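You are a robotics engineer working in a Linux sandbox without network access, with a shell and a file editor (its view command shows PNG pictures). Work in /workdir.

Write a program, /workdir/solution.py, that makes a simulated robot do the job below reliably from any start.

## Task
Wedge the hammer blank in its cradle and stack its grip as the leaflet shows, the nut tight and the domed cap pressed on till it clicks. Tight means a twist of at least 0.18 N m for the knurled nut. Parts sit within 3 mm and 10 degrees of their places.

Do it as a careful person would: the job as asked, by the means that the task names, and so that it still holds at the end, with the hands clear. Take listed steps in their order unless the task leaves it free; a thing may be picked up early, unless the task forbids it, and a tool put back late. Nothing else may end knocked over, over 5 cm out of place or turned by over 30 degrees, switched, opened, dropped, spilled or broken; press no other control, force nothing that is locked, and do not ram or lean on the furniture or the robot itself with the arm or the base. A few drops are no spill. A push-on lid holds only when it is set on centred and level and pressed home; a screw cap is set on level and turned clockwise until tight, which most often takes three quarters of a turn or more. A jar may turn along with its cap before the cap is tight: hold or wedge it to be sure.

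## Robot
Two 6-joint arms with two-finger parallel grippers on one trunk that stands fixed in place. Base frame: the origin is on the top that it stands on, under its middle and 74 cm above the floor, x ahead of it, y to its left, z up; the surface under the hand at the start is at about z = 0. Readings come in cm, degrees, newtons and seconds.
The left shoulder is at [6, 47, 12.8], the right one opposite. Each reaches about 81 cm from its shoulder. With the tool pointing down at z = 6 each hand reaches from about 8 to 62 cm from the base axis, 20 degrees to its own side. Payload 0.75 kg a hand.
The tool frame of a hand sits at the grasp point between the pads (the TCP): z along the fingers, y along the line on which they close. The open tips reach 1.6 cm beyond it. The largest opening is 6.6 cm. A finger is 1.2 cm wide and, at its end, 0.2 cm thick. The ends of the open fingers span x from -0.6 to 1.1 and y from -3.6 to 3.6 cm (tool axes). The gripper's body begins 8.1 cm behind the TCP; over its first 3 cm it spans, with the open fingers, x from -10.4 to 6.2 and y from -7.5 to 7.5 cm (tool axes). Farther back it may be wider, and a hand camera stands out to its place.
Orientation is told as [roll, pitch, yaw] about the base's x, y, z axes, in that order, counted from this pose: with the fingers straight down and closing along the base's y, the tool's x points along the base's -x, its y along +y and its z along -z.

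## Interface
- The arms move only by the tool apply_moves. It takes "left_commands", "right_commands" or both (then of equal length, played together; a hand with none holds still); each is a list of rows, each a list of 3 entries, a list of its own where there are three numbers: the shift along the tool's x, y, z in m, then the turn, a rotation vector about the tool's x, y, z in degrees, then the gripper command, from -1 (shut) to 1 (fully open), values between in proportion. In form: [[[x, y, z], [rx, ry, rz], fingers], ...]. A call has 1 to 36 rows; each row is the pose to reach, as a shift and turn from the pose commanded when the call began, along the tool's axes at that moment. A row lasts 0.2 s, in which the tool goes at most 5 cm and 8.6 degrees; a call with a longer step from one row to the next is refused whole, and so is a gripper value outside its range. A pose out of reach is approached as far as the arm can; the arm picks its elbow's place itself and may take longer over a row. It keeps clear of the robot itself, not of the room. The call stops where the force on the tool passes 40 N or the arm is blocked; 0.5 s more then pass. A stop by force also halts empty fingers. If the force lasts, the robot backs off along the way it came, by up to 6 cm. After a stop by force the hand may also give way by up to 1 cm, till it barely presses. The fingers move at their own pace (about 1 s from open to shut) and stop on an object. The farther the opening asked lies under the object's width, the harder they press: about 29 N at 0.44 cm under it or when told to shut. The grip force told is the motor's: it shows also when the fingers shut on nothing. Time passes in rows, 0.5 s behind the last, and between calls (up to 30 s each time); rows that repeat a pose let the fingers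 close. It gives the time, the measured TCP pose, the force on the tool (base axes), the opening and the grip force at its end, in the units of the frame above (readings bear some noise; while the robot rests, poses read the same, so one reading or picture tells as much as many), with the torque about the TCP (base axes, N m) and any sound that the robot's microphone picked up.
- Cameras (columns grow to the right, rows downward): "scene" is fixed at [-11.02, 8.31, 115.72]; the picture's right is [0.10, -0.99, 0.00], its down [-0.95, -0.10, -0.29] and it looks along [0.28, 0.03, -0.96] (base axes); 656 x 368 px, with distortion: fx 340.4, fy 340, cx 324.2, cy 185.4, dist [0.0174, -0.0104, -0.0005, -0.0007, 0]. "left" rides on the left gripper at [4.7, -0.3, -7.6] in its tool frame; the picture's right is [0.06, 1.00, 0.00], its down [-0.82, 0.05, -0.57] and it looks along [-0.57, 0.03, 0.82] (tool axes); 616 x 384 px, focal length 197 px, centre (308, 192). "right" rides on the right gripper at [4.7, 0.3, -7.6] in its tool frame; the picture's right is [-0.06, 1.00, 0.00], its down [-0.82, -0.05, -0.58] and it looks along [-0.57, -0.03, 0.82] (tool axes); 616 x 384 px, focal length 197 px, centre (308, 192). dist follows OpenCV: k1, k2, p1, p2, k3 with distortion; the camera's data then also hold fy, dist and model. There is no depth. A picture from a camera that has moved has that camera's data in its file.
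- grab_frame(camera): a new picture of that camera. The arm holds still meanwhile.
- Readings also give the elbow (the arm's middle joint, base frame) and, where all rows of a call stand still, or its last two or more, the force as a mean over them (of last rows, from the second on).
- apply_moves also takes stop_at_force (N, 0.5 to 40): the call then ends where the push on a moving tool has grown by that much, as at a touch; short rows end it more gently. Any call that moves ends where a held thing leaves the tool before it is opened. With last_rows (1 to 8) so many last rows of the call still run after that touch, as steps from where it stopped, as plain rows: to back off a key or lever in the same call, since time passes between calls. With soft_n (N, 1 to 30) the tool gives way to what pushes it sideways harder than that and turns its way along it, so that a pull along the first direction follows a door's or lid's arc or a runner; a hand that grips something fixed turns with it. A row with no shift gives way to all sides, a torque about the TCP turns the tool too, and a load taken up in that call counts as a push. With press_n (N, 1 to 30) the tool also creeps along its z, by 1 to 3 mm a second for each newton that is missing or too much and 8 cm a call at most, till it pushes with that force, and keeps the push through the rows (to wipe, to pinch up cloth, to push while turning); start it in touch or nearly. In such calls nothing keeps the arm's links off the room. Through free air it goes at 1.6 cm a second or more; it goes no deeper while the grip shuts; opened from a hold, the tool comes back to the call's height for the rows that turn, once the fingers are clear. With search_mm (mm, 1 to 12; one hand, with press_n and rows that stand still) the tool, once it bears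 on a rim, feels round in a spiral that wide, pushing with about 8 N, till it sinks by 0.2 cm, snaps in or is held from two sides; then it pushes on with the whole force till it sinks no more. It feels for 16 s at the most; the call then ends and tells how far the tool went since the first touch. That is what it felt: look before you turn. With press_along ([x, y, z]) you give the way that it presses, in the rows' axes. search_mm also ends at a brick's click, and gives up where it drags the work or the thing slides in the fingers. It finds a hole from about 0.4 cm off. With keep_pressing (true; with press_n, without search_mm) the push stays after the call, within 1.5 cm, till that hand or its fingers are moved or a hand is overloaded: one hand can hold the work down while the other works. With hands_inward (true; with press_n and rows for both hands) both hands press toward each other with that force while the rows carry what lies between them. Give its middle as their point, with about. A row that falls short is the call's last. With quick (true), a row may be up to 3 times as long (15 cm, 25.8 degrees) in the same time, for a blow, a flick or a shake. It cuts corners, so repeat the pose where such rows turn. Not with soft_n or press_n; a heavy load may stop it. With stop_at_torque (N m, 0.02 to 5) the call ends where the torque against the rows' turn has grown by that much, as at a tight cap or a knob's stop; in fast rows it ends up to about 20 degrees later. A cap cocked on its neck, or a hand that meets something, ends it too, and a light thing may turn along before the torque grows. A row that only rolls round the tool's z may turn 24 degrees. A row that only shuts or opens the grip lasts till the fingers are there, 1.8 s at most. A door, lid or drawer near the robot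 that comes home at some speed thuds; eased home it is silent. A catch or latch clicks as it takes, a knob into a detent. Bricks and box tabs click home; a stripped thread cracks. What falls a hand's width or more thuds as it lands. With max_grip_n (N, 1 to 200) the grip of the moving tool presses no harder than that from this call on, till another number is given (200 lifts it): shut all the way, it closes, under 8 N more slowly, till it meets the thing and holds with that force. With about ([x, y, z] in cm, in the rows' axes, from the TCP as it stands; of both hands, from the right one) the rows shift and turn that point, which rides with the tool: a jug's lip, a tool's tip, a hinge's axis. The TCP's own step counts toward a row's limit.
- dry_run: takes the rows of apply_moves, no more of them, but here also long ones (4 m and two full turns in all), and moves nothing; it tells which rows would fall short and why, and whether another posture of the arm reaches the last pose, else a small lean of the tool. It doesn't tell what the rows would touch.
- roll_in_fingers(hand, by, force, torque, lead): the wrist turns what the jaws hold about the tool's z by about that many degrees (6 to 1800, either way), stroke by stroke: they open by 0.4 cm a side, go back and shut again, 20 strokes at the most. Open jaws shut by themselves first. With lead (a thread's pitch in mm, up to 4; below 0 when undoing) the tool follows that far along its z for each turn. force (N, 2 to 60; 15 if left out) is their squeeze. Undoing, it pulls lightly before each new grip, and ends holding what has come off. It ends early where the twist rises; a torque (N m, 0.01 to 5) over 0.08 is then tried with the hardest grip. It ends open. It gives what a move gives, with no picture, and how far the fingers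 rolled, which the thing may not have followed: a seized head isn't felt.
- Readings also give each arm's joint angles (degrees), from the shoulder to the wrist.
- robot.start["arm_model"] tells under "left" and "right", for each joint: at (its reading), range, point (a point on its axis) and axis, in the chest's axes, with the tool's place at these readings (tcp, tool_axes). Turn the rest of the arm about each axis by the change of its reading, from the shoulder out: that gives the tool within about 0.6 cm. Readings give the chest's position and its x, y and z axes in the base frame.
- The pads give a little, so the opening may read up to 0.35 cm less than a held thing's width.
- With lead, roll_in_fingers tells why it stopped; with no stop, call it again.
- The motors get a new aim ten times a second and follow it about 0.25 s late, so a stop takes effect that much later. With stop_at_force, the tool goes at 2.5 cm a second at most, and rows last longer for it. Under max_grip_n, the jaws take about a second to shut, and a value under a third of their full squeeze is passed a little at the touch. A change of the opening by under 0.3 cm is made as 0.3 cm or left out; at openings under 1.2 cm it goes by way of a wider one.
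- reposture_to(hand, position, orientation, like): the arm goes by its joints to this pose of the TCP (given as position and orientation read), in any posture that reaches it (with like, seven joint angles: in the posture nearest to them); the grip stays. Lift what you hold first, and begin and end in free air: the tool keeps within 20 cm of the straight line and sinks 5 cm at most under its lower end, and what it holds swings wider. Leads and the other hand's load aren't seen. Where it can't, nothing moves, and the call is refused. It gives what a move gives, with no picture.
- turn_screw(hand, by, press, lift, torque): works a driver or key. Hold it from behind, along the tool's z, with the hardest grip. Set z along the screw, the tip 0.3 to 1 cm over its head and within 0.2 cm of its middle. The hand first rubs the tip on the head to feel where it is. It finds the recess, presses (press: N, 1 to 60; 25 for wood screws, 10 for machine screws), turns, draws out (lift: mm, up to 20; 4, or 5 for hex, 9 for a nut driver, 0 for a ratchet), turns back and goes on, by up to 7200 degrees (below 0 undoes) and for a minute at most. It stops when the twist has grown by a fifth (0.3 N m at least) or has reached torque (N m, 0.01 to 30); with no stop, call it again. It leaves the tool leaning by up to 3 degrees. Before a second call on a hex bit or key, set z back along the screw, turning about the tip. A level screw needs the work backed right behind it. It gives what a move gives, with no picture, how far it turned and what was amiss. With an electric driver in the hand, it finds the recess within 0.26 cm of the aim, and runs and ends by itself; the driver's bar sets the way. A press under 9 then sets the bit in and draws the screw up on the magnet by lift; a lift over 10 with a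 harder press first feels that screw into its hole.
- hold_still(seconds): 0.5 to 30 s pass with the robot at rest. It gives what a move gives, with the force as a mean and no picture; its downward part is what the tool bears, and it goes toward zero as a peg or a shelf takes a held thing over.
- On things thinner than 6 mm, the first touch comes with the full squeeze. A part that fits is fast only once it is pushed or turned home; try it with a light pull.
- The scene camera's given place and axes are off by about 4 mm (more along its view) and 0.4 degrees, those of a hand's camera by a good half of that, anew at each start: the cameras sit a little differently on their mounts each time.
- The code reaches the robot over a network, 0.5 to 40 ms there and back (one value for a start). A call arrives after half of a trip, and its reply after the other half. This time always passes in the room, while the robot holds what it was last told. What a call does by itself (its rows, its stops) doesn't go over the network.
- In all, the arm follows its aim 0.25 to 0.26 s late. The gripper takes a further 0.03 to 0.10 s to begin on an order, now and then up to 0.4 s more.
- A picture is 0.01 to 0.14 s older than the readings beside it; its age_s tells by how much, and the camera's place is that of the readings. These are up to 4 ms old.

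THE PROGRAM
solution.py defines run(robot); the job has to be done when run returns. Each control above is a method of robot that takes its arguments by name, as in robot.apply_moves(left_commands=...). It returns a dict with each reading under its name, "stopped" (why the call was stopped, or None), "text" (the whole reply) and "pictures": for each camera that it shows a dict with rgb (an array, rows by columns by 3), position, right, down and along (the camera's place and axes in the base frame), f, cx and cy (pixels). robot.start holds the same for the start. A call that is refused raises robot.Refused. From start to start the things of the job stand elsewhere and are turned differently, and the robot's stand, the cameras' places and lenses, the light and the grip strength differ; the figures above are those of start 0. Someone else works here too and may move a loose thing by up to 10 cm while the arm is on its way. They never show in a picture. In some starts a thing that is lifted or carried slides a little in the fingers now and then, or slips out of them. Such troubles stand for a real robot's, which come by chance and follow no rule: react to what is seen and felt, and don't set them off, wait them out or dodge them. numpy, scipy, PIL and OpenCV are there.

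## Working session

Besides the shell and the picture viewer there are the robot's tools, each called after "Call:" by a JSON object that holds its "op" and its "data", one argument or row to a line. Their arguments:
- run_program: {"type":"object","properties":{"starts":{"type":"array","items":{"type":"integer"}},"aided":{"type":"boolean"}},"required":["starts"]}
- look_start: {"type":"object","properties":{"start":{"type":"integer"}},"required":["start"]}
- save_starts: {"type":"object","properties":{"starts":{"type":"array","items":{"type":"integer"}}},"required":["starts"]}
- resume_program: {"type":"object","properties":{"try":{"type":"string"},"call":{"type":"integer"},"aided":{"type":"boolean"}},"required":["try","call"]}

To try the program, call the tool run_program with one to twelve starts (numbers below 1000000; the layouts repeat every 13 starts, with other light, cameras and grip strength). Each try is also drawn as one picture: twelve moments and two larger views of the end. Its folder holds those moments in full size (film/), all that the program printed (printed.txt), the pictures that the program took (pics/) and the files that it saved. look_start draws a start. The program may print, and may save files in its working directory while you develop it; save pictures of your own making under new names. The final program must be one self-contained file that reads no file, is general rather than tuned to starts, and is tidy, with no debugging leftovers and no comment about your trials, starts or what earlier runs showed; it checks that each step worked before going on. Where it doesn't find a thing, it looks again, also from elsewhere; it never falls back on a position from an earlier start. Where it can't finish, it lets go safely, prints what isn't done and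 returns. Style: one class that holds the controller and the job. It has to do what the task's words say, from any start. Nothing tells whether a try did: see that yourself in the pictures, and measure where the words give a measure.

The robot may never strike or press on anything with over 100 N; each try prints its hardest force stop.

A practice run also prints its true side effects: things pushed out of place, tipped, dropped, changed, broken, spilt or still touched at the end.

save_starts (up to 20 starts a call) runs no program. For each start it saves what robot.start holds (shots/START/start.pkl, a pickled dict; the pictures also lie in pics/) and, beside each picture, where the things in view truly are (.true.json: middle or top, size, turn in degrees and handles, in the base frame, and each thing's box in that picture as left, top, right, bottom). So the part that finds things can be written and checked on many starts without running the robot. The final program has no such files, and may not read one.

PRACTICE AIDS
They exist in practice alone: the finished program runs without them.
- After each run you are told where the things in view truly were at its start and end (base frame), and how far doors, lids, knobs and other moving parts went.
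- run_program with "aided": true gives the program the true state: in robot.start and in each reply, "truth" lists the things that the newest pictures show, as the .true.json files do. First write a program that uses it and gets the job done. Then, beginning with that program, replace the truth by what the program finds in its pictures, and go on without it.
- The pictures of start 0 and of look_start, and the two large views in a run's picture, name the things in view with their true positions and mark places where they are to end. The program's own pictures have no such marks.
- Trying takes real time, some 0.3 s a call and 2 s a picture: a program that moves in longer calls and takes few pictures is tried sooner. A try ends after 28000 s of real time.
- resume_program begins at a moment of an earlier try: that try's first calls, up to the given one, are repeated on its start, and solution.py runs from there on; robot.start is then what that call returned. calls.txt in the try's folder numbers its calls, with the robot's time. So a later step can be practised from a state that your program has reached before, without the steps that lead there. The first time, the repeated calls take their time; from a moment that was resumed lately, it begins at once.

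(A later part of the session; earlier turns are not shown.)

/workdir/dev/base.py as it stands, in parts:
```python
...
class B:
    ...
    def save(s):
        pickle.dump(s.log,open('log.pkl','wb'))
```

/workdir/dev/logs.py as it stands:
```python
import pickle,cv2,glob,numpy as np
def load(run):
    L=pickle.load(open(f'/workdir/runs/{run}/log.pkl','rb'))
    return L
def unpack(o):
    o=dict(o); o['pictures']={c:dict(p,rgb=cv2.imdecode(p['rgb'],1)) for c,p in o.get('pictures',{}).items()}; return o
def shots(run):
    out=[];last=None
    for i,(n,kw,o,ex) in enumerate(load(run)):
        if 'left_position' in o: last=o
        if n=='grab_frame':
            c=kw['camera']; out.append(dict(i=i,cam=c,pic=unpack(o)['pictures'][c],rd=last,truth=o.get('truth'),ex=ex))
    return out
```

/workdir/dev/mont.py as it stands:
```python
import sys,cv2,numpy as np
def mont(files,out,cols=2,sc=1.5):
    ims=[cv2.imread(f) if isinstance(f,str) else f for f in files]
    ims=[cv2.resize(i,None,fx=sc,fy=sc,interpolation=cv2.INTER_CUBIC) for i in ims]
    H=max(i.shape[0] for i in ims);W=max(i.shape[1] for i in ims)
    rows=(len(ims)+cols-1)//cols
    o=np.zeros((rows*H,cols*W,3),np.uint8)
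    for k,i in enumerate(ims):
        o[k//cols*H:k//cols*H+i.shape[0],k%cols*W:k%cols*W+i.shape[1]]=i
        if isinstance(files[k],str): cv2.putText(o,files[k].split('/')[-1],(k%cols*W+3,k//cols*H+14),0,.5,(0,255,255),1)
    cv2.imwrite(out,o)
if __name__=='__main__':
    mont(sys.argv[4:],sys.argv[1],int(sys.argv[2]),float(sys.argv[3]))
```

Call:
{"op": "run_program", "data": {
  "starts": [161,162,163,164,165,166,167,168,169,170]
}}

```text
start 161: the program ran to its end; ended at 903 s after 497 calls; force stops 0; side effects: none; picture: runs/062_start161/film.png
truly, at the start (base frame, cm): forged hammer blank middle [31.3, 12.5, 9.4], turned -74.0 degrees; oak wedge middle [14.0, -12.5, 2.3], turned -121.0 degrees; brass guard middle [2.7, -29.9, 0.4], turned -109.0 degrees; horn spacer middle [8.7, 22.1, 0.5], turned -66.0 degrees; fiber spacer middle [10.0, -22.9, 0.4], turned -122.0 degrees; leather washer middle [22.0, 19.9, 0.6], turned -143.0 degrees; leather washer middle [5.3, -10.6, 0.6], turned -63.0 degrees; bone ring middle [1.6, 13.5, 0.6], turned -96.0 degrees; leather washer middle [10.1, -32.8, 0.6], turned -95.0 degrees; leather washer middle [8.6, 4.8, 0.6], turned -87.0 degrees; fiber spacer middle [7.1, 30.1, 0.4], turned -104.0 degrees; horn spacer middle [21.3, -33.1, 0.5], turned -91.0 degrees; steel pommel middle [16.1, 25.7, 0.5], turned -82.0 degrees; knurled nut middle [19.2, -16.3, 0.6], turned -95.0 degrees; domed cap middle [21.7, -28.1, 0.8], turned -113.0 degrees; mug middle [49.0, -49.5, 4.8], turned -99.0 degrees
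truly, at the end (base frame, cm): forged hammer blank middle [18.0, -2.0, 10.2], turned -89.0 degrees; oak wedge middle [20.1, -2.0, 3.1], turned -89.0 degrees; brass guard middle [18.0, -2.0, 6.7], turned 91.0 degrees; horn spacer middle [18.0, -2.0, 7.6], turned 88.0 degrees; fiber spacer middle [18.0, -2.0, 8.5], turned -89.0 degrees; leather washer middle [18.0, -2.0, 12.8], turned -90.0 degrees; leather washer middle [18.0, -2.0, 10.5], turned -87.0 degrees; bone ring middle [18.0, -2.0, 11.7], turned -90.0 degrees; leather washer middle [18.0, -2.0, 13.9], turned 90.0 degrees; leather washer middle [18.0, -2.0, 9.4], turned -87.0 degrees; steel pommel middle [18.0, -2.0, 16.8], turned 89.0 degrees; knurled nut middle [18.0, -2.0, 17.8], turned -172.0 degrees; domed cap middle [18.0, -2.0, 19.5], turned -104.0 degrees; grip chart middle [39.4, -27.5, 13.3], turned -108.0 degrees; mug middle [49.0, -49.5, 4.8], turned -99.0 degrees; masking tape middle [49.0, 45.5, 1.3], turned -81.0 degrees
The hammer is done.

start 162: the program ran to its end; ended at 1131 s after 607 calls; force stops 0; side effects: none; picture: runs/062_start162/film.png
truly, at the start (base frame, cm): forged hammer blank middle [25.6, 14.0, 9.4], turned -68.0 degrees; oak wedge middle [16.4, -20.3, 2.3], turned -130.0 degrees; brass guard middle [2.7, -33.5, 0.4], turned -121.0 degrees; horn spacer middle [7.7, 4.5, 0.5], turned -52.0 degrees; fiber spacer middle [6.5, -20.8, 0.4], turned -124.0 degrees; leather washer middle [20.2, 33.2, 0.6], turned -92.0 degrees; leather washer middle [14.4, -14.1, 0.6], turned -35.0 degrees; bone ring middle [1.1, 19.2, 0.6], turned -65.0 degrees; leather washer middle [8.8, -30.6, 0.6], turned -81.0 degrees; leather washer middle [16.0, 17.6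, 0.6], turned -130.0 degrees; fiber spacer middle [7.6, 33.8, 0.4], turned -94.0 degrees; horn spacer middle [20.5, -26.1, 0.5], turned -79.0 degrees; steel pommel middle [15.9, 26.1, 0.5], turned -115.0 degrees; knurled nut middle [6.6, -8.6, 0.6], turned -86.0 degrees; domed cap middle [29.3, -21.1, 0.8], turned -109.0 degrees; leaflet middle [42.5, 11.2, 13.3], turned -96.0 degrees
truly, at the end (base frame, cm): forged hammer blank middle [18.0, -1.9, 10.2], turned -90.0 degrees; oak wedge middle [20.1, -1.9, 3.1], turned 90.0 degrees; brass guard middle [18.0, -1.9, 6.7], turned 89.0 degrees; horn spacer middle [18.0, -1.9, 7.6], turned -87.0 degrees; fiber spacer middle [18.1, -1.9, 14.9], turned -90.0 degrees; leather washer middle [18.0, -2.0, 13.9], turned 89.0 degrees; leather washer middle [18.1, -1.9, 9.4], turned -91.0 degrees; bone ring middle [18.1, -1.9, 11.7], turned -91.0 degrees; leather washer middle [18.0, -1.9, 12.8], turned 89.0 degrees; leather washer middle [18.1, -1.9, 10.5], turned -91.0 degrees; fiber spacer middle [18.0, -1.9, 8.5], turned 93.0 degrees; steel pommel middle [18.0, -2.0, 16.7], turned 88.0 degrees; knurled nut middle [18.0, -1.9, 17.8], turned 130.0 degrees; domed cap middle [18.0, -1.9, 19.5], turned -83.0 degrees; grip chart middle [44.4, -25.3, 13.3], turned -102.0 degrees; mug middle [49.0, -49.5, 4.8], turned -99.0 degrees
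Setback: the fiber is not where it was.
The hammer is done.

start 163: the program ran to its end; ended at 957 s after 542 calls; force stops 0; side effects: none; picture: runs/062_start163/film.png
truly, at the start (base frame, cm): forged hammer blank middle [29.4, 23.2, 9.4], turned -107.0 degrees; oak wedge middle [22.3, -25.1, 2.3], turned -69.0 degrees; brass guard middle [1.7, -31.6, 0.4], turned -79.0 degrees; horn spacer middle [4.4, 10.4, 0.5], turned -49.0 degrees; fiber spacer middle [27.1, -20.6, 0.4], turned -114.0 degrees; leather washer middle [22.4, 29.2, 0.6], turned -99.0 degrees; leather washer middle [9.8, -21.5, 0.6], turned -90.0 degrees; bone ring middle [8.1, 25.6, 0.6], turned -103.0 degrees; leather washer middle [20.2, -34.4, 0.6], turned -88.0 degrees; leather washer middle [16.6, 16.7, 0.6], turned -89.0 degrees; fiber spacer middle [6.8, 31.2, 0.4], turned -36.0 degrees; horn spacer middle [11.6, -26.3, 0.5], turned -91.0 degrees; steel pommel middle [19.0, 22.9, 0.5], turned -101.0 degrees; knurled nut middle [16.6, -21.6, 0.6], turned -116.0 degrees; domed cap middle [27.1, -27.2, 0.8], turned -91.0 degrees; mug middle [49.0, -49.5, 4.8], turned -99.0 degrees
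truly, at the end (base frame, cm): forged hammer blank middle [18.0, -2.0, 10.2], turned -90.0 degrees; oak wedge middle [20.2, -1.9, 3.1], turned -90.0 degrees; brass guard middle [18.0, -2.0, 6.7], turned 87.0 degrees; horn spacer middle [18.0, -2.0, 7.6], turned -91.0 degrees; fiber spacer middle [18.0, -2.0, 8.5], turned -91.0 degrees; leather washer middle [18.0, -2.0, 12.8], turned 89.0 degrees; leather washer middle [18.0, -2.0, 10.5], turned -91.0 degrees; bone ring middle [18.0, -2.0, 11.7], turned 89.0 degrees; leather washer middle [18.0, -2.0, 13.9], turned 89.0 degrees; leather washer middle [18.0, -2.0, 9.4], turned -91.0 degrees; fiber spacer middle [18.0, -2.0, 14.9], turned -91.0 degrees; steel pommel middle [18.0, -2.0, 16.8], turned -92.0 degrees; knurled nut middle [18.0, -2.0, 17.8], turned 179.0 degrees; domed cap middle [18.0, -2.0, 19.5], turned -55.0 degrees; grip chart middle [47.0, -27.8, 13.3], turned -69.0 degrees; mug middle [49.0, -49.5, 4.8], turned -99.0 degrees
The hammer is done.

start 164: the program ran to its end; ended at 1139 s after 600 calls; force stops 0; side effects: none; picture: runs/062_start164/film.png
truly, at the start (base frame, cm): forged hammer blank middle [25.5, 27.1, 9.4], turned -64.0 degrees; oak wedge middle [19.1, -13.4, 2.3], turned -57.0 degrees; horn spacer middle [3.1, 9.6, 0.5], turned -92.0 degrees; fiber spacer middle [6.6, -12.3, 0.4], turned -94.0 degrees; leather washer middle [-2.2, 33.1, 0.6], turned -116.0 degrees; leather washer middle [9.7, -18.9, 0.6], turned -78.0 degrees; bone ring middle [-4.5, 23.6, 0.6], turned -79.0 degrees; leather washer middle [17.8, -25.1, 0.6], turned -82.0 degrees; leather washer middle [10.0, 16.0, 0.6], turned -80.0 degrees; fiber spacer middle [14.4, 33.2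, 0.4], turned -83.0 degrees; horn spacer middle [-3.3, -11.7, 0.5], turned -71.0 degrees; steel pommel middle [9.5, 28.9, 0.5], turned -93.0 degrees; knurled nut middle [13.2, -13.3, 0.6], turned -77.0 degrees; domed cap middle [23.9, -21.9, 0.8], turned -102.0 degrees; mug middle [44.0, -44.5, 4.8], turned -99.0 degrees; grip chart middle [39.2, -24.1, 13.3], turned -88.0 degrees
truly, at the end (base frame, cm): forged hammer blank middle [13.0, 3.0, 10.2], turned -90.0 degrees; oak wedge middle [15.1, 3.1, 3.1], turned 90.0 degrees; brass guard middle [13.0, 2.9, 6.7], turned -89.0 degrees; leather washer middle [13.0, 3.0, 13.9], turned -91.0 degrees; leather washer middle [13.0, 3.0, 10.5], turned -91.0 degrees; bone ring middle [13.0, 3.0, 11.7], turned -90.0 degrees; leather washer middle [13.0, 3.0, 12.8], turned -91.0 degrees; leather washer middle [13.0, 3.0, 9.4], turned -91.0 degrees; fiber spacer middle [13.0, 3.0, 14.9], turned -90.0 degrees; steel pommel middle [13.0, 3.0, 16.7], turned -91.0 degrees; knurled nut middle [13.0, 3.0, 17.8], turned -161.0 degrees; domed cap middle [13.0, 3.0, 19.5], turned -62.0 degrees; grip chart middle [39.2, -24.1, 13.3], turned -88.0 degrees; mug middle [44.0, -44.5, 4.8], turned -99.0 degrees; masking tape middle [44.0, 50.5, 1.3], turned -81.0 degrees; leaflet middle [44.3, 12.8, 13.3], turned -91.0 degrees
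Setback: the guard had to be drawn clear first.
Setback: the horn is not where it was.
The hammer is done.

start 165: the program ran to its end; ended at 1101 s after 597 calls; force stops 0; side effects: none; picture: runs/062_start165/film.png
truly, at the start (base frame, cm): forged hammer blank middle [32.4, 31.1, 9.4], turned -71.0 degrees; oak wedge middle [32.6, -6.5, 2.3], turned -105.0 degrees; brass guard middle [13.1, -33.0, 0.4], turned -135.0 degrees; horn spacer middle [1.3, 18.5, 0.5], turned -102.0 degrees; fiber spacer middle [28.2, -13.4, 0.4], turned -82.0 degrees; leather washer middle [23.0, 40.6, 0.6], turned -121.0 degrees; leather washer middle [16.9, -4.8, 0.6], turned -72.0 degrees; bone ring middle [5.3, 33.2, 0.6], turned -53.0 degrees; leather washer middle [3.3, -22.3, 0.6], turned -111.0 degrees; leather washer middle [13.5, 21.5, 0.6], turned -129.0 degrees; fiber spacer middle [18.0, 46.9, 0.4], turned -96.0 degrees; horn spacer middle [0.1, -9.1, 0.5], turned -51.0 degrees; steel pommel middle [24.2, 24.8, 0.5], turned -70.0 degrees; knurled nut middle [10.7, -4.7, 0.6], turned -104.0 degrees; domed cap middle [20.9, -13.9, 0.8], turned -111.0 degrees; mug middle [49.0, -39.5, 4.8], turned -99.0 degrees
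truly, at the end (base frame, cm): forged hammer blank middle [18.0, 8.0, 10.2], turned -91.0 degrees; oak wedge middle [20.1, 7.9, 3.1], turned 90.0 degrees; brass guard middle [18.0, 7.9, 6.7], turned 89.0 degrees; horn spacer middle [18.0, 7.9, 7.6], turned -91.0 degrees; leather washer middle [18.0, 8.0, 12.8], turned -91.0 degrees; leather washer middle [18.0, 7.9, 9.4], turned -93.0 degrees; bone ring middle [18.0, 8.0, 11.7], turned -90.0 degrees; leather washer middle [18.0, 8.0, 13.9], turned 88.0 degrees; steel pommel middle [18.0, 8.0, 16.8], turned -92.0 degrees; knurled nut middle [18.0, 8.0, 17.8], turned -173.0 degrees; domed cap middle [18.0, 8.0, 19.5], turned -64.0 degrees; mug middle [49.0, -39.5, 4.8], turned -99.0 degrees; leaflet middle [51.6, 19.7, 13.3], turned -91.0 degrees; grip chart middle [50.9, -14.5, 13.3], turned -87.0 degrees; masking tape middle [49.0, 55.5, 1.3], turned -81.0 degrees
Setback: the fiber is not where it was.
The hammer is done.

start 166: the program ran to its end; ended at 1275 s after 444 calls; force stops 0; side effects: grip guard is still touched; picture: runs/062_start166/film.png
truly, at the start (base frame, cm): forged hammer blank middle [24.4, 27.1, 9.4], turned -100.0 degrees; oak wedge middle [21.5, -14.3, 2.3], turned -120.0 degrees; brass guard middle [-0.9, -35.3, 0.4], turned -134.0 degrees; horn spacer middle [12.1, 10.1, 0.5], turned -104.0 degrees; fiber spacer middle [25.8, -21.8, 0.4], turned -63.0 degrees; leather washer middle [15.6, 30.6, 0.6], turned -119.0 degrees; leather washer middle [1.7, -15.6, 0.6], turned -71.0 degrees; leather washer middle [21.4, -37.6, 0.6], turned -94.0 degrees; leather washer middle [19.0, 11.1, 0.6], turned -97.0 degrees; fiber spacer middle [8.7, 20.3, 0.4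], turned -51.0 degrees; horn spacer middle [8.5, -26.9, 0.5], turned -88.0 degrees; steel pommel middle [17.3, 23.6, 0.5], turned -82.0 degrees; knurled nut middle [19.8, -23.9, 0.6], turned -86.0 degrees; domed cap middle [25.8, -27.0, 0.8], turned -61.0 degrees; mug middle [49.0, -49.5, 4.8], turned -99.0 degrees; grip chart middle [39.6, -21.7, 13.3], turned -93.0 degrees
truly, at the end (base frame, cm): forged hammer blank middle [17.9, -2.0, 10.2], turned -90.0 degrees; oak wedge middle [20.0, -1.9, 3.1], turned -90.0 degrees; brass guard middle [25.3, -33.7, 27.4], turned -165.0 degrees; horn spacer middle [12.1, 10.1, 0.5], turned -104.0 degrees; fiber spacer middle [25.8, -21.8, 0.4], turned -63.0 degrees; leather washer middle [15.6, 30.6, 0.6], turned -119.0 degrees; leather washer middle [1.7, -15.6, 0.6], turned -71.0 degrees; leather washer middle [21.4, -37.6, 0.6], turned -94.0 degrees; leather washer middle [19.0, 11.1, 0.6], turned -97.0 degrees; fiber spacer middle [8.7, 20.3, 0.4], turned -51.0 degrees; horn spacer middle [8.5, -26.9, 0.5], turned -88.0 degrees; steel pommel middle [17.3, 23.6, 0.5], turned -82.0 degrees; knurled nut middle [19.8, -23.9, 0.6], turned -86.0 degrees; domed cap middle [25.8, -27.0, 0.8], turned -61.0 degrees; grip chart middle [39.6, -21.7, 13.3], turned -93.0 degrees; leaflet middle [39.1, 14.0, 13.3], turned -89.0 degrees
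Setback: the guard had to be drawn clear first.
Setback: the guard was not found.
Setback: the guard was not found.
Setback: the guard is not where it was.
Setback: the guard is not where it was.
Setback: the guard was not found.
Setback: the guard was not found.
Not done: fitting guard, horn, fiber, leather, leather, bone, leather, leather, fiber, horn, pommel, nut, cap.

start 167: the program ran to its end; ended at 967 s after 529 calls; force stops 0; side effects: none; picture: runs/062_start167/film.png
truly, at the start (base frame, cm): forged hammer blank middle [33.3, 28.1, 9.4], turned -118.0 degrees; oak wedge middle [28.8, -3.5, 2.3], turned -109.0 degrees; brass guard middle [1.8, -21.7, 0.4], turned -137.0 degrees; horn spacer middle [6.1, 9.1, 0.5], turned -110.0 degrees; fiber spacer middle [27.0, -13.9, 0.4], turned -91.0 degrees; leather washer middle [25.9, 24.7, 0.6], turned -70.0 degrees; leather washer middle [13.1, -14.9, 0.6], turned -95.0 degrees; bone ring middle [-3.1, 21.5, 0.6], turned -69.0 degrees; leather washer middle [24.1, -22.6, 0.6], turned -69.0 degrees; leather washer middle [22.7, 13.6, 0.6], turned -133.0 degrees; fiber spacer middle [3.2, 34.7, 0.4], turned -91.0 degrees; horn spacer middle [8.0, -23.6, 0.5], turned -69.0 degrees; steel pommel middle [22.0, 32.4, 0.5], turned -92.0 degrees; knurled nut middle [20.1, -12.6, 0.6], turned -92.0 degrees; domed cap middle [25.5, -28.9, 0.8], turned -59.0 degrees; mug middle [49.0, -44.5, 4.8], turned -99.0 degrees
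truly, at the end (base frame, cm): forged hammer blank middle [18.0, 3.0, 10.2], turned -90.0 degrees; oak wedge middle [20.1, 2.9, 3.1], turned -91.0 degrees; brass guard middle [18.1, 3.1, 6.7], turned -90.0 degrees; horn spacer middle [18.1, 3.1, 7.6], turned -90.0 degrees; fiber spacer middle [18.1, 3.1, 8.5], turned -90.0 degrees; leather washer middle [18.1, 3.0, 12.8], turned -90.0 degrees; leather washer middle [18.1, 3.0, 10.5], turned -90.0 degrees; bone ring middle [18.0, 3.1, 11.7], turned -90.0 degrees; leather washer middle [18.0, 3.1, 13.9], turned -90.0 degrees; leather washer middle [18.1, 3.0, 9.4], turned -90.0 degrees; fiber spacer middle [18.1, 3.1, 14.9], turned 91.0 degrees; steel pommel middle [18.1, 3.1, 16.8], turned 89.0 degrees; knurled nut middle [18.0, 3.0, 17.8], turned -168.0 degrees; domed cap middle [18.0, 3.0, 19.5], turned -45.0 degrees; mug middle [49.0, -44.5, 4.8], turned -99.0 degrees; leaflet middle [49.7, 18.9, 13.3], turned -85.0 degrees
The hammer is done.

start 168: the program ran to its end; ended at 1040 s after 552 calls; force stops 0; side effects: none; picture: runs/062_start168/film.png
truly, at the start (base frame, cm): forged hammer blank middle [33.3, 21.7, 9.4], turned -76.0 degrees; oak wedge middle [31.3, -11.1, 2.3], turned -57.0 degrees; brass guard middle [-0.1, -27.8, 0.4], turned -155.0 degrees; horn spacer middle [9.0, 7.8, 0.5], turned -47.0 degrees; fiber spacer middle [15.8, -18.8, 0.4], turned -95.0 degrees; leather washer middle [8.4, 25.0, 0.6], turned -111.0 degrees; leather washer middle [8.7, -18.2, 0.6], turned -88.0 degrees; bone ring middle [-0.2, 25.5, 0.6], turned -69.0 degrees; leather washer middle [8.0, -28.9, 0.6], turned -120.0 degrees; leather washer middle [2.4, 11.6, 0.6], turned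 -84.0 degrees; fiber spacer middle [19.9, 28.7, 0.4], turned -92.0 degrees; horn spacer middle [9.7, -34.6, 0.5], turned -103.0 degrees; steel pommel middle [14.9, 26.7, 0.5], turned -80.0 degrees; knurled nut middle [21.9, -13.5, 0.6], turned -108.0 degrees; domed cap middle [22.0, -25.5, 0.8], turned -120.0 degrees; mug middle [49.0, -49.5, 4.8], turned -99.0 degrees
truly, at the end (base frame, cm): forged hammer blank middle [18.0, -2.0, 10.2], turned -90.0 degrees; oak wedge middle [20.1, -2.0, 3.1], turned 90.0 degrees; brass guard middle [18.0, -2.1, 6.7], turned 88.0 degrees; horn spacer middle [18.0, -2.1, 7.6], turned -88.0 degrees; fiber spacer middle [18.0, -2.0, 8.5], turned -88.0 degrees; leather washer middle [18.0, -2.1, 12.8], turned 90.0 degrees; leather washer middle [18.0, -2.1, 9.4], turned -90.0 degrees; bone ring middle [18.0, -2.1, 11.7], turned 90.0 degrees; leather washer middle [18.0, -2.1, 13.9], turned 90.0 degrees; leather washer middle [18.0, -2.1, 10.5], turned -90.0 degrees; fiber spacer middle [18.0, -2.1, 14.9], turned 90.0 degrees; steel pommel middle [18.0, -2.1, 16.8], turned 89.0 degrees; knurled nut middle [18.0, -2.0, 17.8], turned -175.0 degrees; domed cap middle [18.0, -2.0, 19.5], turned -102.0 degrees; grip chart middle [41.4, -28.9, 13.3], turned -102.0 degrees; mug middle [49.0, -49.5, 4.8], turned -99.0 degrees
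Setback: the leather is not where it was.
The hammer is done.

start 169: the program ran to its end; ended at 845 s after 465 calls; force stops 0; side effects: none; picture: runs/062_start169/film.png
truly, at the start (base frame, cm): forged hammer blank middle [32.8, 23.6, 9.4], turned -85.0 degrees; oak wedge middle [27.5, 0.5, 2.3], turned -88.0 degrees; brass guard middle [1.3, -15.9, 0.4], turned -136.0 degrees; horn spacer middle [1.9, 18.5, 0.5], turned -65.0 degrees; fiber spacer middle [21.9, -11.4, 0.4], turned -127.0 degrees; leather washer middle [22.6, 41.6, 0.6], turned -90.0 degrees; leather washer middle [10.6, -0.8, 0.6], turned -78.0 degrees; bone ring middle [-0.7, 26.7, 0.6], turned -66.0 degrees; leather washer middle [16.4, -25.2, 0.6], turned -62.0 degrees; leather washer middle [11.1, 22.4, 0.6], turned -142.0 degrees; fiber spacer middle [19.0, 36.3, 0.4], turned -75.0 degrees; horn spacer middle [0.9, -10.0, 0.5], turned -97.0 degrees; steel pommel middle [25.0, 26.4, 0.5], turned -134.0 degrees; knurled nut middle [22.7, -2.9, 0.6], turned -61.0 degrees; domed cap middle [22.6, -20.9, 0.8], turned -70.0 degrees; mug middle [49.0, -39.5, 4.8], turned -99.0 degrees
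truly, at the end (base frame, cm): forged hammer blank middle [18.0, 8.0, 10.2], turned -90.0 degrees; oak wedge middle [20.1, 8.0, 3.1], turned -90.0 degrees; brass guard middle [18.0, 8.0, 6.7], turned -90.0 degrees; leather washer middle [18.0, 8.0, 13.9], turned 90.0 degrees; leather washer middle [18.0, 8.0, 9.4], turned -90.0 degrees; bone ring middle [18.0, 8.0, 11.7], turned 90.0 degrees; leather washer middle [18.0, 8.0, 12.8], turned 90.0 degrees; steel pommel middle [18.0, 8.0, 16.7], turned -91.0 degrees; knurled nut middle [18.0, 8.0, 17.8], turned -153.0 degrees; domed cap middle [18.0, 8.0, 19.5], turned -4.0 degrees; grip chart middle [40.1, -17.6, 13.3], turned -105.0 degrees; leaflet middle [47.3, 19.3, 13.3], turned -92.0 degrees; mug middle [49.0, -39.5, 4.8], turned -99.0 degrees; masking tape middle [49.0, 55.5, 1.3], turned -81.0 degrees
The hammer is done.

start 170: the program ran to its end; ended at 922 s after 508 calls; force stops 0; side effects: none; picture: runs/062_start170/film.png
truly, at the start (base frame, cm): forged hammer blank middle [34.4, 19.9, 9.4], turned -107.0 degrees; oak wedge middle [19.0, -22.1, 2.3], turned -70.0 degrees; brass guard middle [2.0, -26.2, 0.4], turned -84.0 degrees; horn spacer middle [12.4, 10.2, 0.5], turned -86.0 degrees; fiber spacer middle [27.5, -25.6, 0.4], turned -128.0 degrees; leather washer middle [28.9, 24.5, 0.6], turned -84.0 degrees; leather washer middle [7.4, -21.9, 0.6], turned -70.0 degrees; bone ring middle [1.0, 26.6, 0.6], turned -62.0 degrees; leather washer middle [24.5, -35.7, 0.6], turned -76.0 degrees; leather washer middle [4.8, 10.4, 0.6], turned -107.0 degrees; fiber spacer middle [16.4, 32.6, 0.4], turned -93.0 degrees; horn spacer middle [7.0, -27.9, 0.5], turned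 -77.0 degrees; steel pommel middle [22.5, 28.7, 0.5], turned -65.0 degrees; knurled nut middle [13.2, -21.8, 0.6], turned -116.0 degrees; domed cap middle [29.3, -21.0, 0.8], turned -110.0 degrees; leaflet middle [49.4, 7.7, 13.3], turned -89.0 degrees
truly, at the end (base frame, cm): forged hammer blank middle [18.0, -2.0, 10.2], turned -90.0 degrees; oak wedge middle [20.1, -2.0, 3.1], turned 89.0 degrees; brass guard middle [18.0, -2.0, 6.7], turned 92.0 degrees; horn spacer middle [18.0, -2.0, 7.6], turned -93.0 degrees; fiber spacer middle [18.0, -2.0, 8.5], turned -89.0 degrees; leather washer middle [18.0, -2.0, 12.8], turned -90.0 degrees; leather washer middle [18.1, -2.0, 10.5], turned -90.0 degrees; bone ring middle [18.0, -2.0, 11.7], turned 90.0 degrees; leather washer middle [18.0, -2.0, 13.9], turned 91.0 degrees; leather washer middle [18.1, -2.0, 9.4], turned -90.0 degrees; fiber spacer middle [18.0, -2.0, 14.9], turned 89.0 degrees; horn spacer middle [18.0, -2.0, 15.8], turned 90.0 degrees; steel pommel middle [18.0, -2.0, 16.8], turned -90.0 degrees; knurled nut middle [18.0, -2.0, 17.8], turned 169.0 degrees; domed cap middle [18.0, -2.0, 19.5], turned -72.0 degrees; grip chart middle [43.3, -29.2, 13.3], turned -81.0 degrees
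The hammer is done.
```

```bash
cd /workdir && sed -n 40,100p runs/062_start166/calls.txt | cut -c1-200; ls runs/062_start166/pics | grep png | tr '\n' ' '; cat dev/pics.py
```

```text
40 100.9 s apply_moves
41 103.1 s apply_moves
42 103.1 s grab_frame
43 107.7 s apply_moves
44 107.7 s grab_frame
45 109.3 s apply_moves
46 110.4 s apply_moves
47 111.5 s apply_moves
48 112.6 s apply_moves
49 117.9 s apply_moves
50 117.9 s grab_frame
51 120.0 s apply_moves
52 121.1 s apply_moves
53 123.4 s apply_moves
54 123.4 s grab_frame
55 131.6 s apply_moves
56 132.7 s apply_moves
57 133.0 s dry_run
58 137.1 s apply_moves
59 137.1 s grab_frame
60 140.1 s apply_moves
61 140.1 s grab_frame
62 141.8 s apply_moves
63 142.9 s apply_moves
64 144.0 s apply_moves
65 145.1 s apply_moves
66 147.2 s apply_moves
67 147.2 s grab_frame
68 150.8 s apply_moves
69 150.8 s grab_frame
70 153.4 s apply_moves
71 155.4 s apply_moves
72 156.6 s apply_moves
73 158.7 s apply_moves
74 161.2 s apply_moves
75 161.3 s dry_run
76 166.7 s apply_moves
77 166.7 s grab_frame
78 169.5 s apply_moves
79 170.6 s apply_moves
80 171.7 s apply_moves
81 171.7 s grab_frame
82 173.4 s apply_moves
83 174.5 s apply_moves
84 175.6 s apply_moves
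85 177.7 s apply_moves
86 177.7 s grab_frame
87 183.1 s apply_moves
88 184.4 s apply_moves
89 184.4 s grab_frame
90 185.6 s apply_moves
91 186.8 s apply_moves
92 187.8 s apply_moves
93 189.8 s apply_moves
94 190.9 s apply_moves
95 193.2 s apply_moves
96 194.3 s apply_moves
97 194.3 s grab_frame
98 195.6 s apply_moves
99 197.7 s apply_moves
100 197.7 s grab_frame
000_left.png 000_right.png 000_scene.png 003_left.png 008_right.png 010_right.png 013_right.png 016_right.png 018_right.png 021_right.png 025_left.png 028_left.png 031_left.png 033_left.png 036_left.png 042_left.png 047_left.png 053_left.png 056_left.png 063_left.png 067_left.png 073_right.png 076_right.png 082_right.png 085_right.png 094_right.png 099_right.png 104_right.png 108_right.png 117_right.png 120_right.png 134_right.png 138_right.png 146_right.png 150_left.png 152_right.png 154_right.png 157_right.png 159_right.png 161_right.png 165_left.png 167_left.png 169_left.png 171_left.png 174_left.png 178_right.png 180_right.png 182_right.png 184_right.png 188_right.png 191_left.png 193_left.png 195_left.png 198_left.png 201_left.png 206_left.png 209_right.png 211_right.png 213_right.png 215_right.png 217_right.png 220_right.png 223_left.png 225_left.png 227_left.png 229_left.png 232_left.png 236_right.png 238_right.png 240_right.png 242_right.png 245_right.png 249_left.png 251_left.png 253_left.png 255_left.png 258_left.png 263_right.png 266_left.png 268_right.png 270_right.png 272_right.png 274_right.png 276_right.png 280_left.png 282_left.png 284_left.png 286_left.png 288_left.png 292_right.png 294_right.png 296_right.png 298_right.png 301_right.png 304_left.png 306_left.png 308_left.png 311_left.png 314_left.png 320_right.png 324_right.png 327_left.png 329_right.png 331_right.png 333_right.png 335_right.png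 338_right.png 341_left.png 343_left.png 345_left.png 347_left.png 349_left.png 353_right.png 355_right.png 357_right.png 359_right.png 362_right.png 365_left.png 367_left.png 369_left.png 371_left.png 375_left.png 380_right.png 384_right.png 388_left.png 390_right.png 392_right.png 394_right.png 396_right.png 398_right.png 401_left.png 403_left.png 405_left.png 407_left.png 409_left.png 413_right.png 415_right.png 417_right.png 419_right.png 422_right.png 425_left.png 427_left.png 429_left.png 431_left.png 434_left.png 439_left.png 442_right.png 444_right.png 446_right.png 448_right.png 450_right.png 452_right.png 455_left.png 457_left.png 459_left.png 461_left.png 463_left.png 467_right.png 469_right.png 471_right.png 473_right.png 476_right.png 479_left.png 481_left.png 483_left.png 485_left.png 488_left.png # usage: pics.py run cols scale crop(x0,x1,y0,y1|all) calls...   overlays the job's belief right after the picture
import sys;sys.path.insert(0,'/workdir/dev')
from viz import *
run,cols,sc,crop=sys.argv[1],int(sys.argv[2]),float(sys.argv[3]),sys.argv[4]
L=load(run); out=[]
import os,re
base=int(os.environ.get('BASE',0))
want=[]
for a in sys.argv[5:]:
    if '-' in a: p,q=map(int,a.split('-')); want+=[i for i in range(p,q+1) if i-base<len(L) and L[i-base][0]=='grab_frame']
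    else: want.append(int(a))
for c in want:
    i=c-base; n,kw,o,ex=L[i]; h=kw['camera']; rd=next(L[k][2] for k in range(i,-1,-1) if 'left_position' in L[k][2])
    ex=L[min(i+1,len(L)-1)][3]
    j=HammerJob.__new__(HammerJob); j.reply=rd; j.errors=ex['errors']; j.mount=ex['mount']; j.covariance=np.zeros((36,36)); j.last_look={h:np.zeros(6)}
    j.things=[SimpleNamespace(kind=k,pose=T,holder=hd,built=b,placed=b,model=blank(ex.get('stack',())) if k=='blank' else SHAPES[k]) for k,T,hd,b in ex['things']] if not os.environ.get('RAW') else []
    class R:
        @staticmethod
        def grab_frame(camera): return unpack(o)
    j.robot=R; im=overlay(j,HammerJob.look(j,h),sc)
    if crop!='all': x0,x1,y0,y1=[int(float(v)*sc) for v in crop.split(',')]; im=im[y0:y1,x0:x1].copy()
    cv2.putText(im,str(c),(3,16),0,.6,(0,255,0),2); out.append(im)
mont(out,'/workdir/tmp/a.png',cols,1)
```

View /workdir/runs/062_start166/film.png

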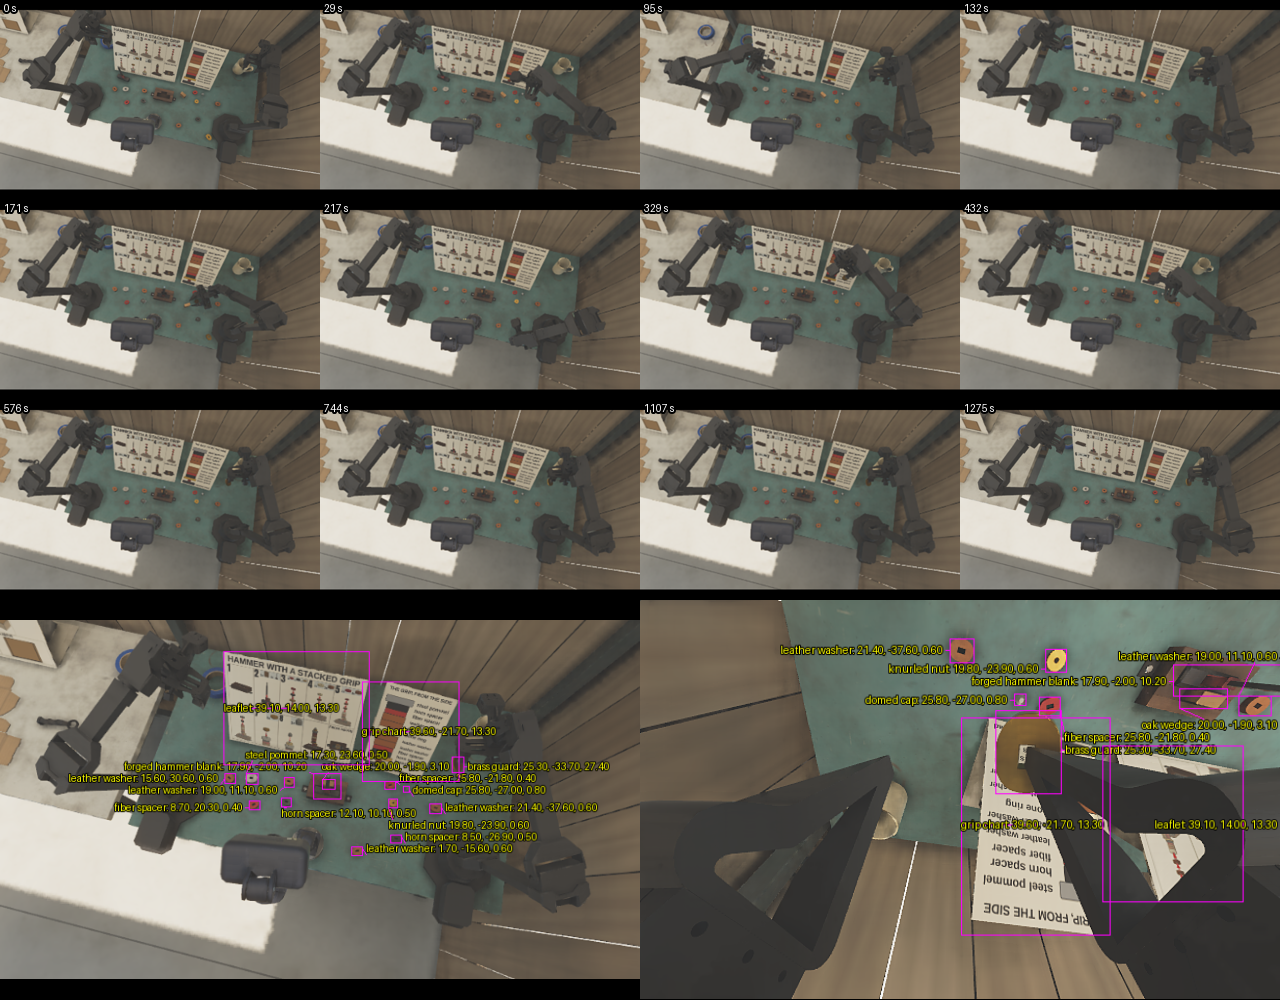

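```bash
cd /workdir && sed -n 108,135p runs/062_start166/calls.txt | cut -c1-200 | tr '\n' ';'; python - <<'E'
from PIL import Image, ImageDraw
names=['134_right','138_right','146_right','152_right']
W=Image.new('RGB',(2*616,2*384))
for k,n in enumerate(names):
    im=Image.open(f'runs/062_start166/pics/{n}.png').convert('RGB'); ImageDraw.Draw(im).text((4,4),n,fill=(0,255,0)); W.paste(im,((k%2)*616,(k//2)*384))
W.save('tmp/a.png')
E
grep -l "drawn clear" runs/*/printed.txt
```

```text
108 210.7 s apply_moves;109 210.7 s dry_run;110 210.8 s dry_run;111 217.1 s apply_moves;112 217.1 s grab_frame;113 220.1 s apply_moves;114 221.2 s apply_moves;115 222.3 s apply_moves;116 222.3 s grab_frame;117 223.9 s apply_moves;118 230.6 s apply_moves;119 232.7 s apply_moves;120 236.2 s apply_moves;121 240.7 s apply_moves;122 242.4 s apply_moves;123 242.4 s grab_frame;124 243.6 s apply_moves;125 245.1 s apply_moves;126 245.1 s grab_frame;127 249.1 s apply_moves;128 249.1 s grab_frame;129 253.4 s apply_moves;130 253.4 s grab_frame;131 259.4 s apply_moves;132 259.4 s grab_frame;133 262.4 s apply_moves;134 262.4 s grab_frame;135 264.7 s apply_moves;runs/038_start50/printed.txt
runs/042_start79/printed.txt
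runs/042_start86/printed.txt
runs/047_start112/printed.txt
runs/049_start125/printed.txt
runs/051_start138/printed.txt
runs/054_start138/printed.txt
runs/056_start149/printed.txt
runs/062_start164/printed.txt
runs/062_start166/printed.txt
```

View /workdir/tmp/a.png

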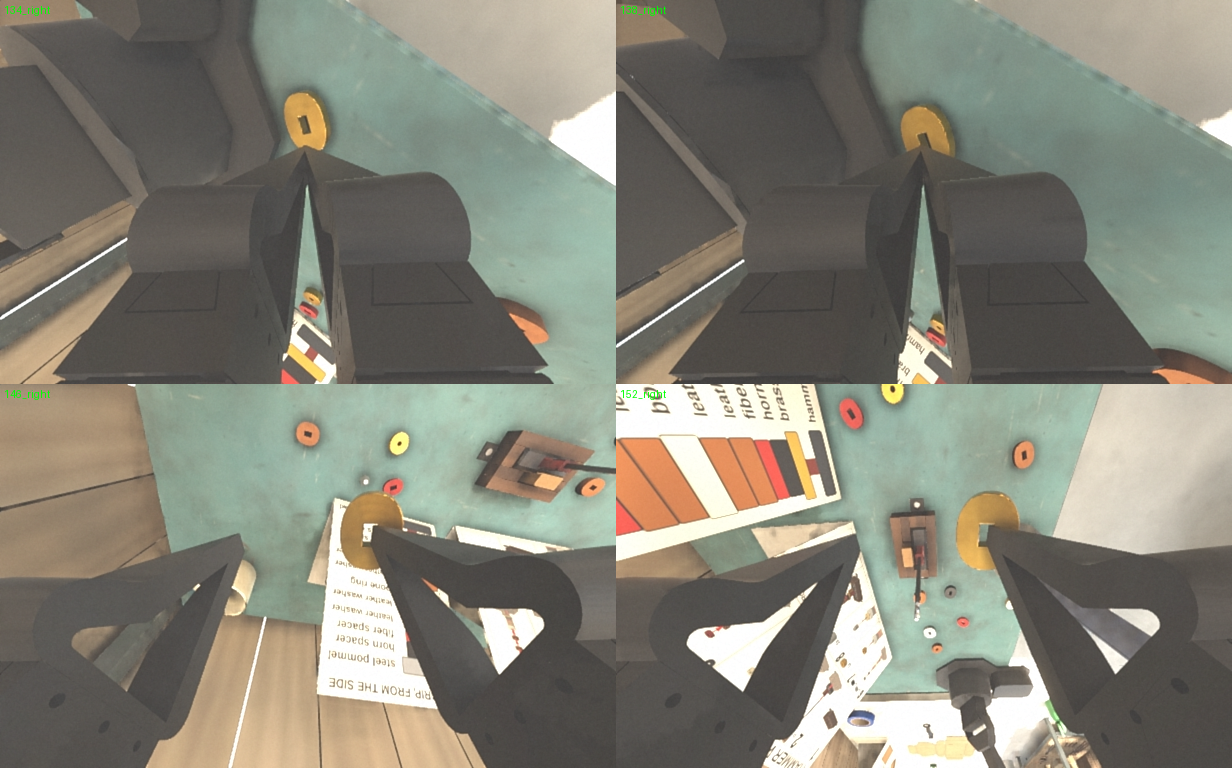

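```bash
cd /workdir && cat dev/full.py dev/one.py dev/e31.py dev/mk.sh; ls dev; grep -n "def drag\b" -A10 dev/src/g_handle.py; grep -n "note" dev/src/f_plan.py dev/src/g_handle.py dev/src/h_job.py
```

```text
class Dev(DevBase):
    def main(s):
        if CHECKPOINT:
            survey=s.survey; eh=s.empty_hand
            def once(): s.survey=survey
            s.survey=once
        s.run()
        s.note('END',s.todo); s.robot.grab_frame(camera='scene')
class Dev(DevBase):
    def step(s):
        if len(s.todo)<s.left0: raise SystemError('enough')
        super().step()
    def main(s):
        s.left0=len(s.todo); survey=s.survey
        def once(): s.survey=survey
        s.survey=once
        try: s.run()
        except SystemError: pass
        s.note('END',s.todo); s.robot.grab_frame(camera='scene')
class Dev(DevBase):
    def step(s):
        if len(s.todo)<s.left0: raise SystemError('enough')
        super().step()
    def main(s):
        s.left0=len(s.todo); s.setbacks=1
        try: s.run()
        except SystemError: pass
        s.note('END',s.todo); s.robot.grab_frame(camera='scene')
# usage: sh dev/mk.sh experiment.py [checkpoint.pkl]
cd /workdir; sh dev/build.sh
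( cat dev/main.py; python -c "
import sys,zlib,base64
print('\nCHECKPOINT=%r'%(base64.b64encode(zlib.compress(open(sys.argv[1],'rb').read())).decode() if len(sys.argv)>1 else None))" $2; cat dev/devbase.py $1 dev/harness.py ) > solution.py
python -c "import solution" && echo built
ba.py
base.py
build.sh
cpat.py
devbase.py
e1.py
e10.py
e11.py
e12.py
e13.py
e14.py
e15.py
e16.py
e17.py
e18.py
e19.py
e2.py
e20.py
e21.py
e22.py
e23.py
e24.py
e25.py
e26.py
e27.py
e28.py
e29.py
e3.py
e30.py
e31.py
e4.py
e5.py
e6.py
e7.py
e8.py
e9.py
ed.py
fall.py
final.py
full.py
geo.py
harness.py
jt.py
kin.py
logs.py
main.py
mk.sh
mkm.sh
mont.py
offline.py
one.py
pics.py
src
state.py
surv.py
viz.py
zoom.py
46:    def drag(self, thing, trip):
47-        """Press the fingertips lightly into a ring's hole and draw it along."""
48-        pressed = raised(thing.pose @ trip.grasp.pose, -0.85)
49-        self.slide(trip.hand, *[pressed] * 5, shifted(pressed, trip.end[:3, 3] - trip.start[:3, 3]), stride=0.4, free=False)
50-        self.put(thing, trip.end, lying(1, 30))
51-        self.slide(trip.hand, backed(self.tool(trip.hand), 3))
52-        raise Setback(f"the {thing.kind} had to be drawn clear first")
53-
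54-    def take(self, thing, trip):
55-        """Close the fingers on a thing and lift it."""
56-        hand, grasp = trip.hand, trip.grasp
dev/src/g_handle.py:25:        self.note("recognise", thing.kind, own, merits)
dev/src/g_handle.py:58:        self.note("width", thing.kind, self.opening(hand), grasp.width)
dev/src/h_job.py:52:                self.note("deep", reached())
dev/src/h_job.py:59:            self.note("ready", reached())
dev/src/h_job.py:61:            self.note("down", reached())
dev/src/h_job.py:69:            self.note("rubbed", reached())
dev/src/h_job.py:77:        self.note("lowered", self.where(thing)[2, 3] - T[2, 3])
dev/src/h_job.py:92:        self.note("end", end * np.sign(turn[0, 0]))
dev/src/h_job.py:100:            self.note("blank in", offset(cradle.pose @ turn, self.where(blank)) * [1, 1, 1, 57, 57, 57])
dev/src/h_job.py:122:        self.note("proud", offset(seat, self.where(wedge)) * [1, 1, 1, 57, 57, 57], self.true("wedge"))
dev/src/h_job.py:214:        self.note("twist", twist, withstood, self.joints(hand)[5] / DEG, self.true("nut"))
dev/src/h_job.py:263:        self.note("confirm", thing.kind, found, miss, self.true(thing.kind))
dev/src/h_job.py:274:            self.note("trip", thing.kind, trip.hand, trip.goal, trip.strain)
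dev/src/h_job.py:332:                self.note("SETBACK", setback)
dev/src/h_job.py:347:    def note(self, *what):
dev/src/h_job.py:350:    def note_found(self):
```

```bash
cd /workdir && for r in 038_start50 042_start79 042_start86 047_start112 049_start125 051_start138 054_start138 056_start149; do echo == $r; grep -n -B7 -A1 "drawn clear" runs/$r/printed.txt | cut -c1-220; done; cat dev/viz.py | head -40
```

```text
== 038_start50
1:Setback: the guard had to be drawn clear first.
2-Setback: the guard or the blank is not as expected.
== 042_start79
1-Setback: the bone is not where it was.
2-Setback: the left arm was stopped in row 4 (left hand): the held thing left the tool; the commanded pose is now the measured one.
3-Setback: the left arm was stopped in row 5 (left hand): the held thing left the tool; the commanded pose is now the measured one.
4:Setback: the fiber had to be drawn clear first.
5-The hammer is done.
== 042_start86
1:Setback: the guard had to be drawn clear first.
2-Setback: the fiber is not where it was.
== 047_start112
1:Setback: the guard had to be drawn clear first.
2-The hammer is done.
== 049_start125
1:Setback: the guard had to be drawn clear first.
2-The hammer is done.
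== 051_start138
1:Setback: the guard had to be drawn clear first.
2:Setback: the guard had to be drawn clear first.
3-Setback: the fingers did not close on the guard.
4:Setback: the guard had to be drawn clear first.
5:Setback: the guard had to be drawn clear first.
6:Setback: the guard had to be drawn clear first.
7-Setback: no grasp brings the guard to its place.
== 054_start138
1:Setback: the guard had to be drawn clear first.
2-Setback: enough.
== 056_start149
1-Setback: the horn was not found.
2-Setback: the nut is not where it was.
3:Setback: the nut had to be drawn clear first.
4-The hammer is done.
import sys; sys.path.insert(0,'/workdir/dev')
from main import *
from logs import *
from mont import mont
np.set_printoptions(precision=2,suppress=True,linewidth=200)
NAME={'forged hammer blank':'blank','oak wedge':'wedge','brass guard':'guard','horn spacer':'horn','fiber spacer':'fiber','leather washer':'leather','bone ring':'bone','steel pommel':'pommel','knurled nut':'nut','domed cap':'cap','leaflet':'leaflet','grip chart':'chart'}
def overlay(job,view,sc=2,fing=False,gamma=.7):
    im=cv2.resize((255*(view.image[:,:,::-1]/255.)**gamma).astype(np.uint8),None,fx=sc,fy=sc,interpolation=cv2.INTER_CUBIC)
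    for t in job.things:
        if t.holder not in (None,view.hand): continue
        seen=job.seen_pose(view,t); P,_=job.visible_edges(view,t,seen)
        for u in (project(view.lens,apply(seen,P))+.5)*sc-.5: cv2.circle(im,(int(round(u[0])),int(round(u[1]))),1 if sc>2.5 else 0,(0,255,255),-1)
    if fing:
        for p in view.fingers:
            o=cv2.convexHull((project(view.lens,apply(inverse(job.camera_on_tool(view.hand)),p.corners))*sc).astype(np.int32)); cv2.polylines(im,[o],True,(0,0,255),1)
    return im[::-1,::-1].copy()
class Replay:
    def __init__(s,run): s.start=unpack(load(run)[0][2]); s.shots=shots(run)
    def grab_frame(s,camera): return {'pictures':{camera:s.now['pic']}}
    def view(s,job,d):
        s.now=d; job.reply=d['rd']; return job.look(d['cam'])
```

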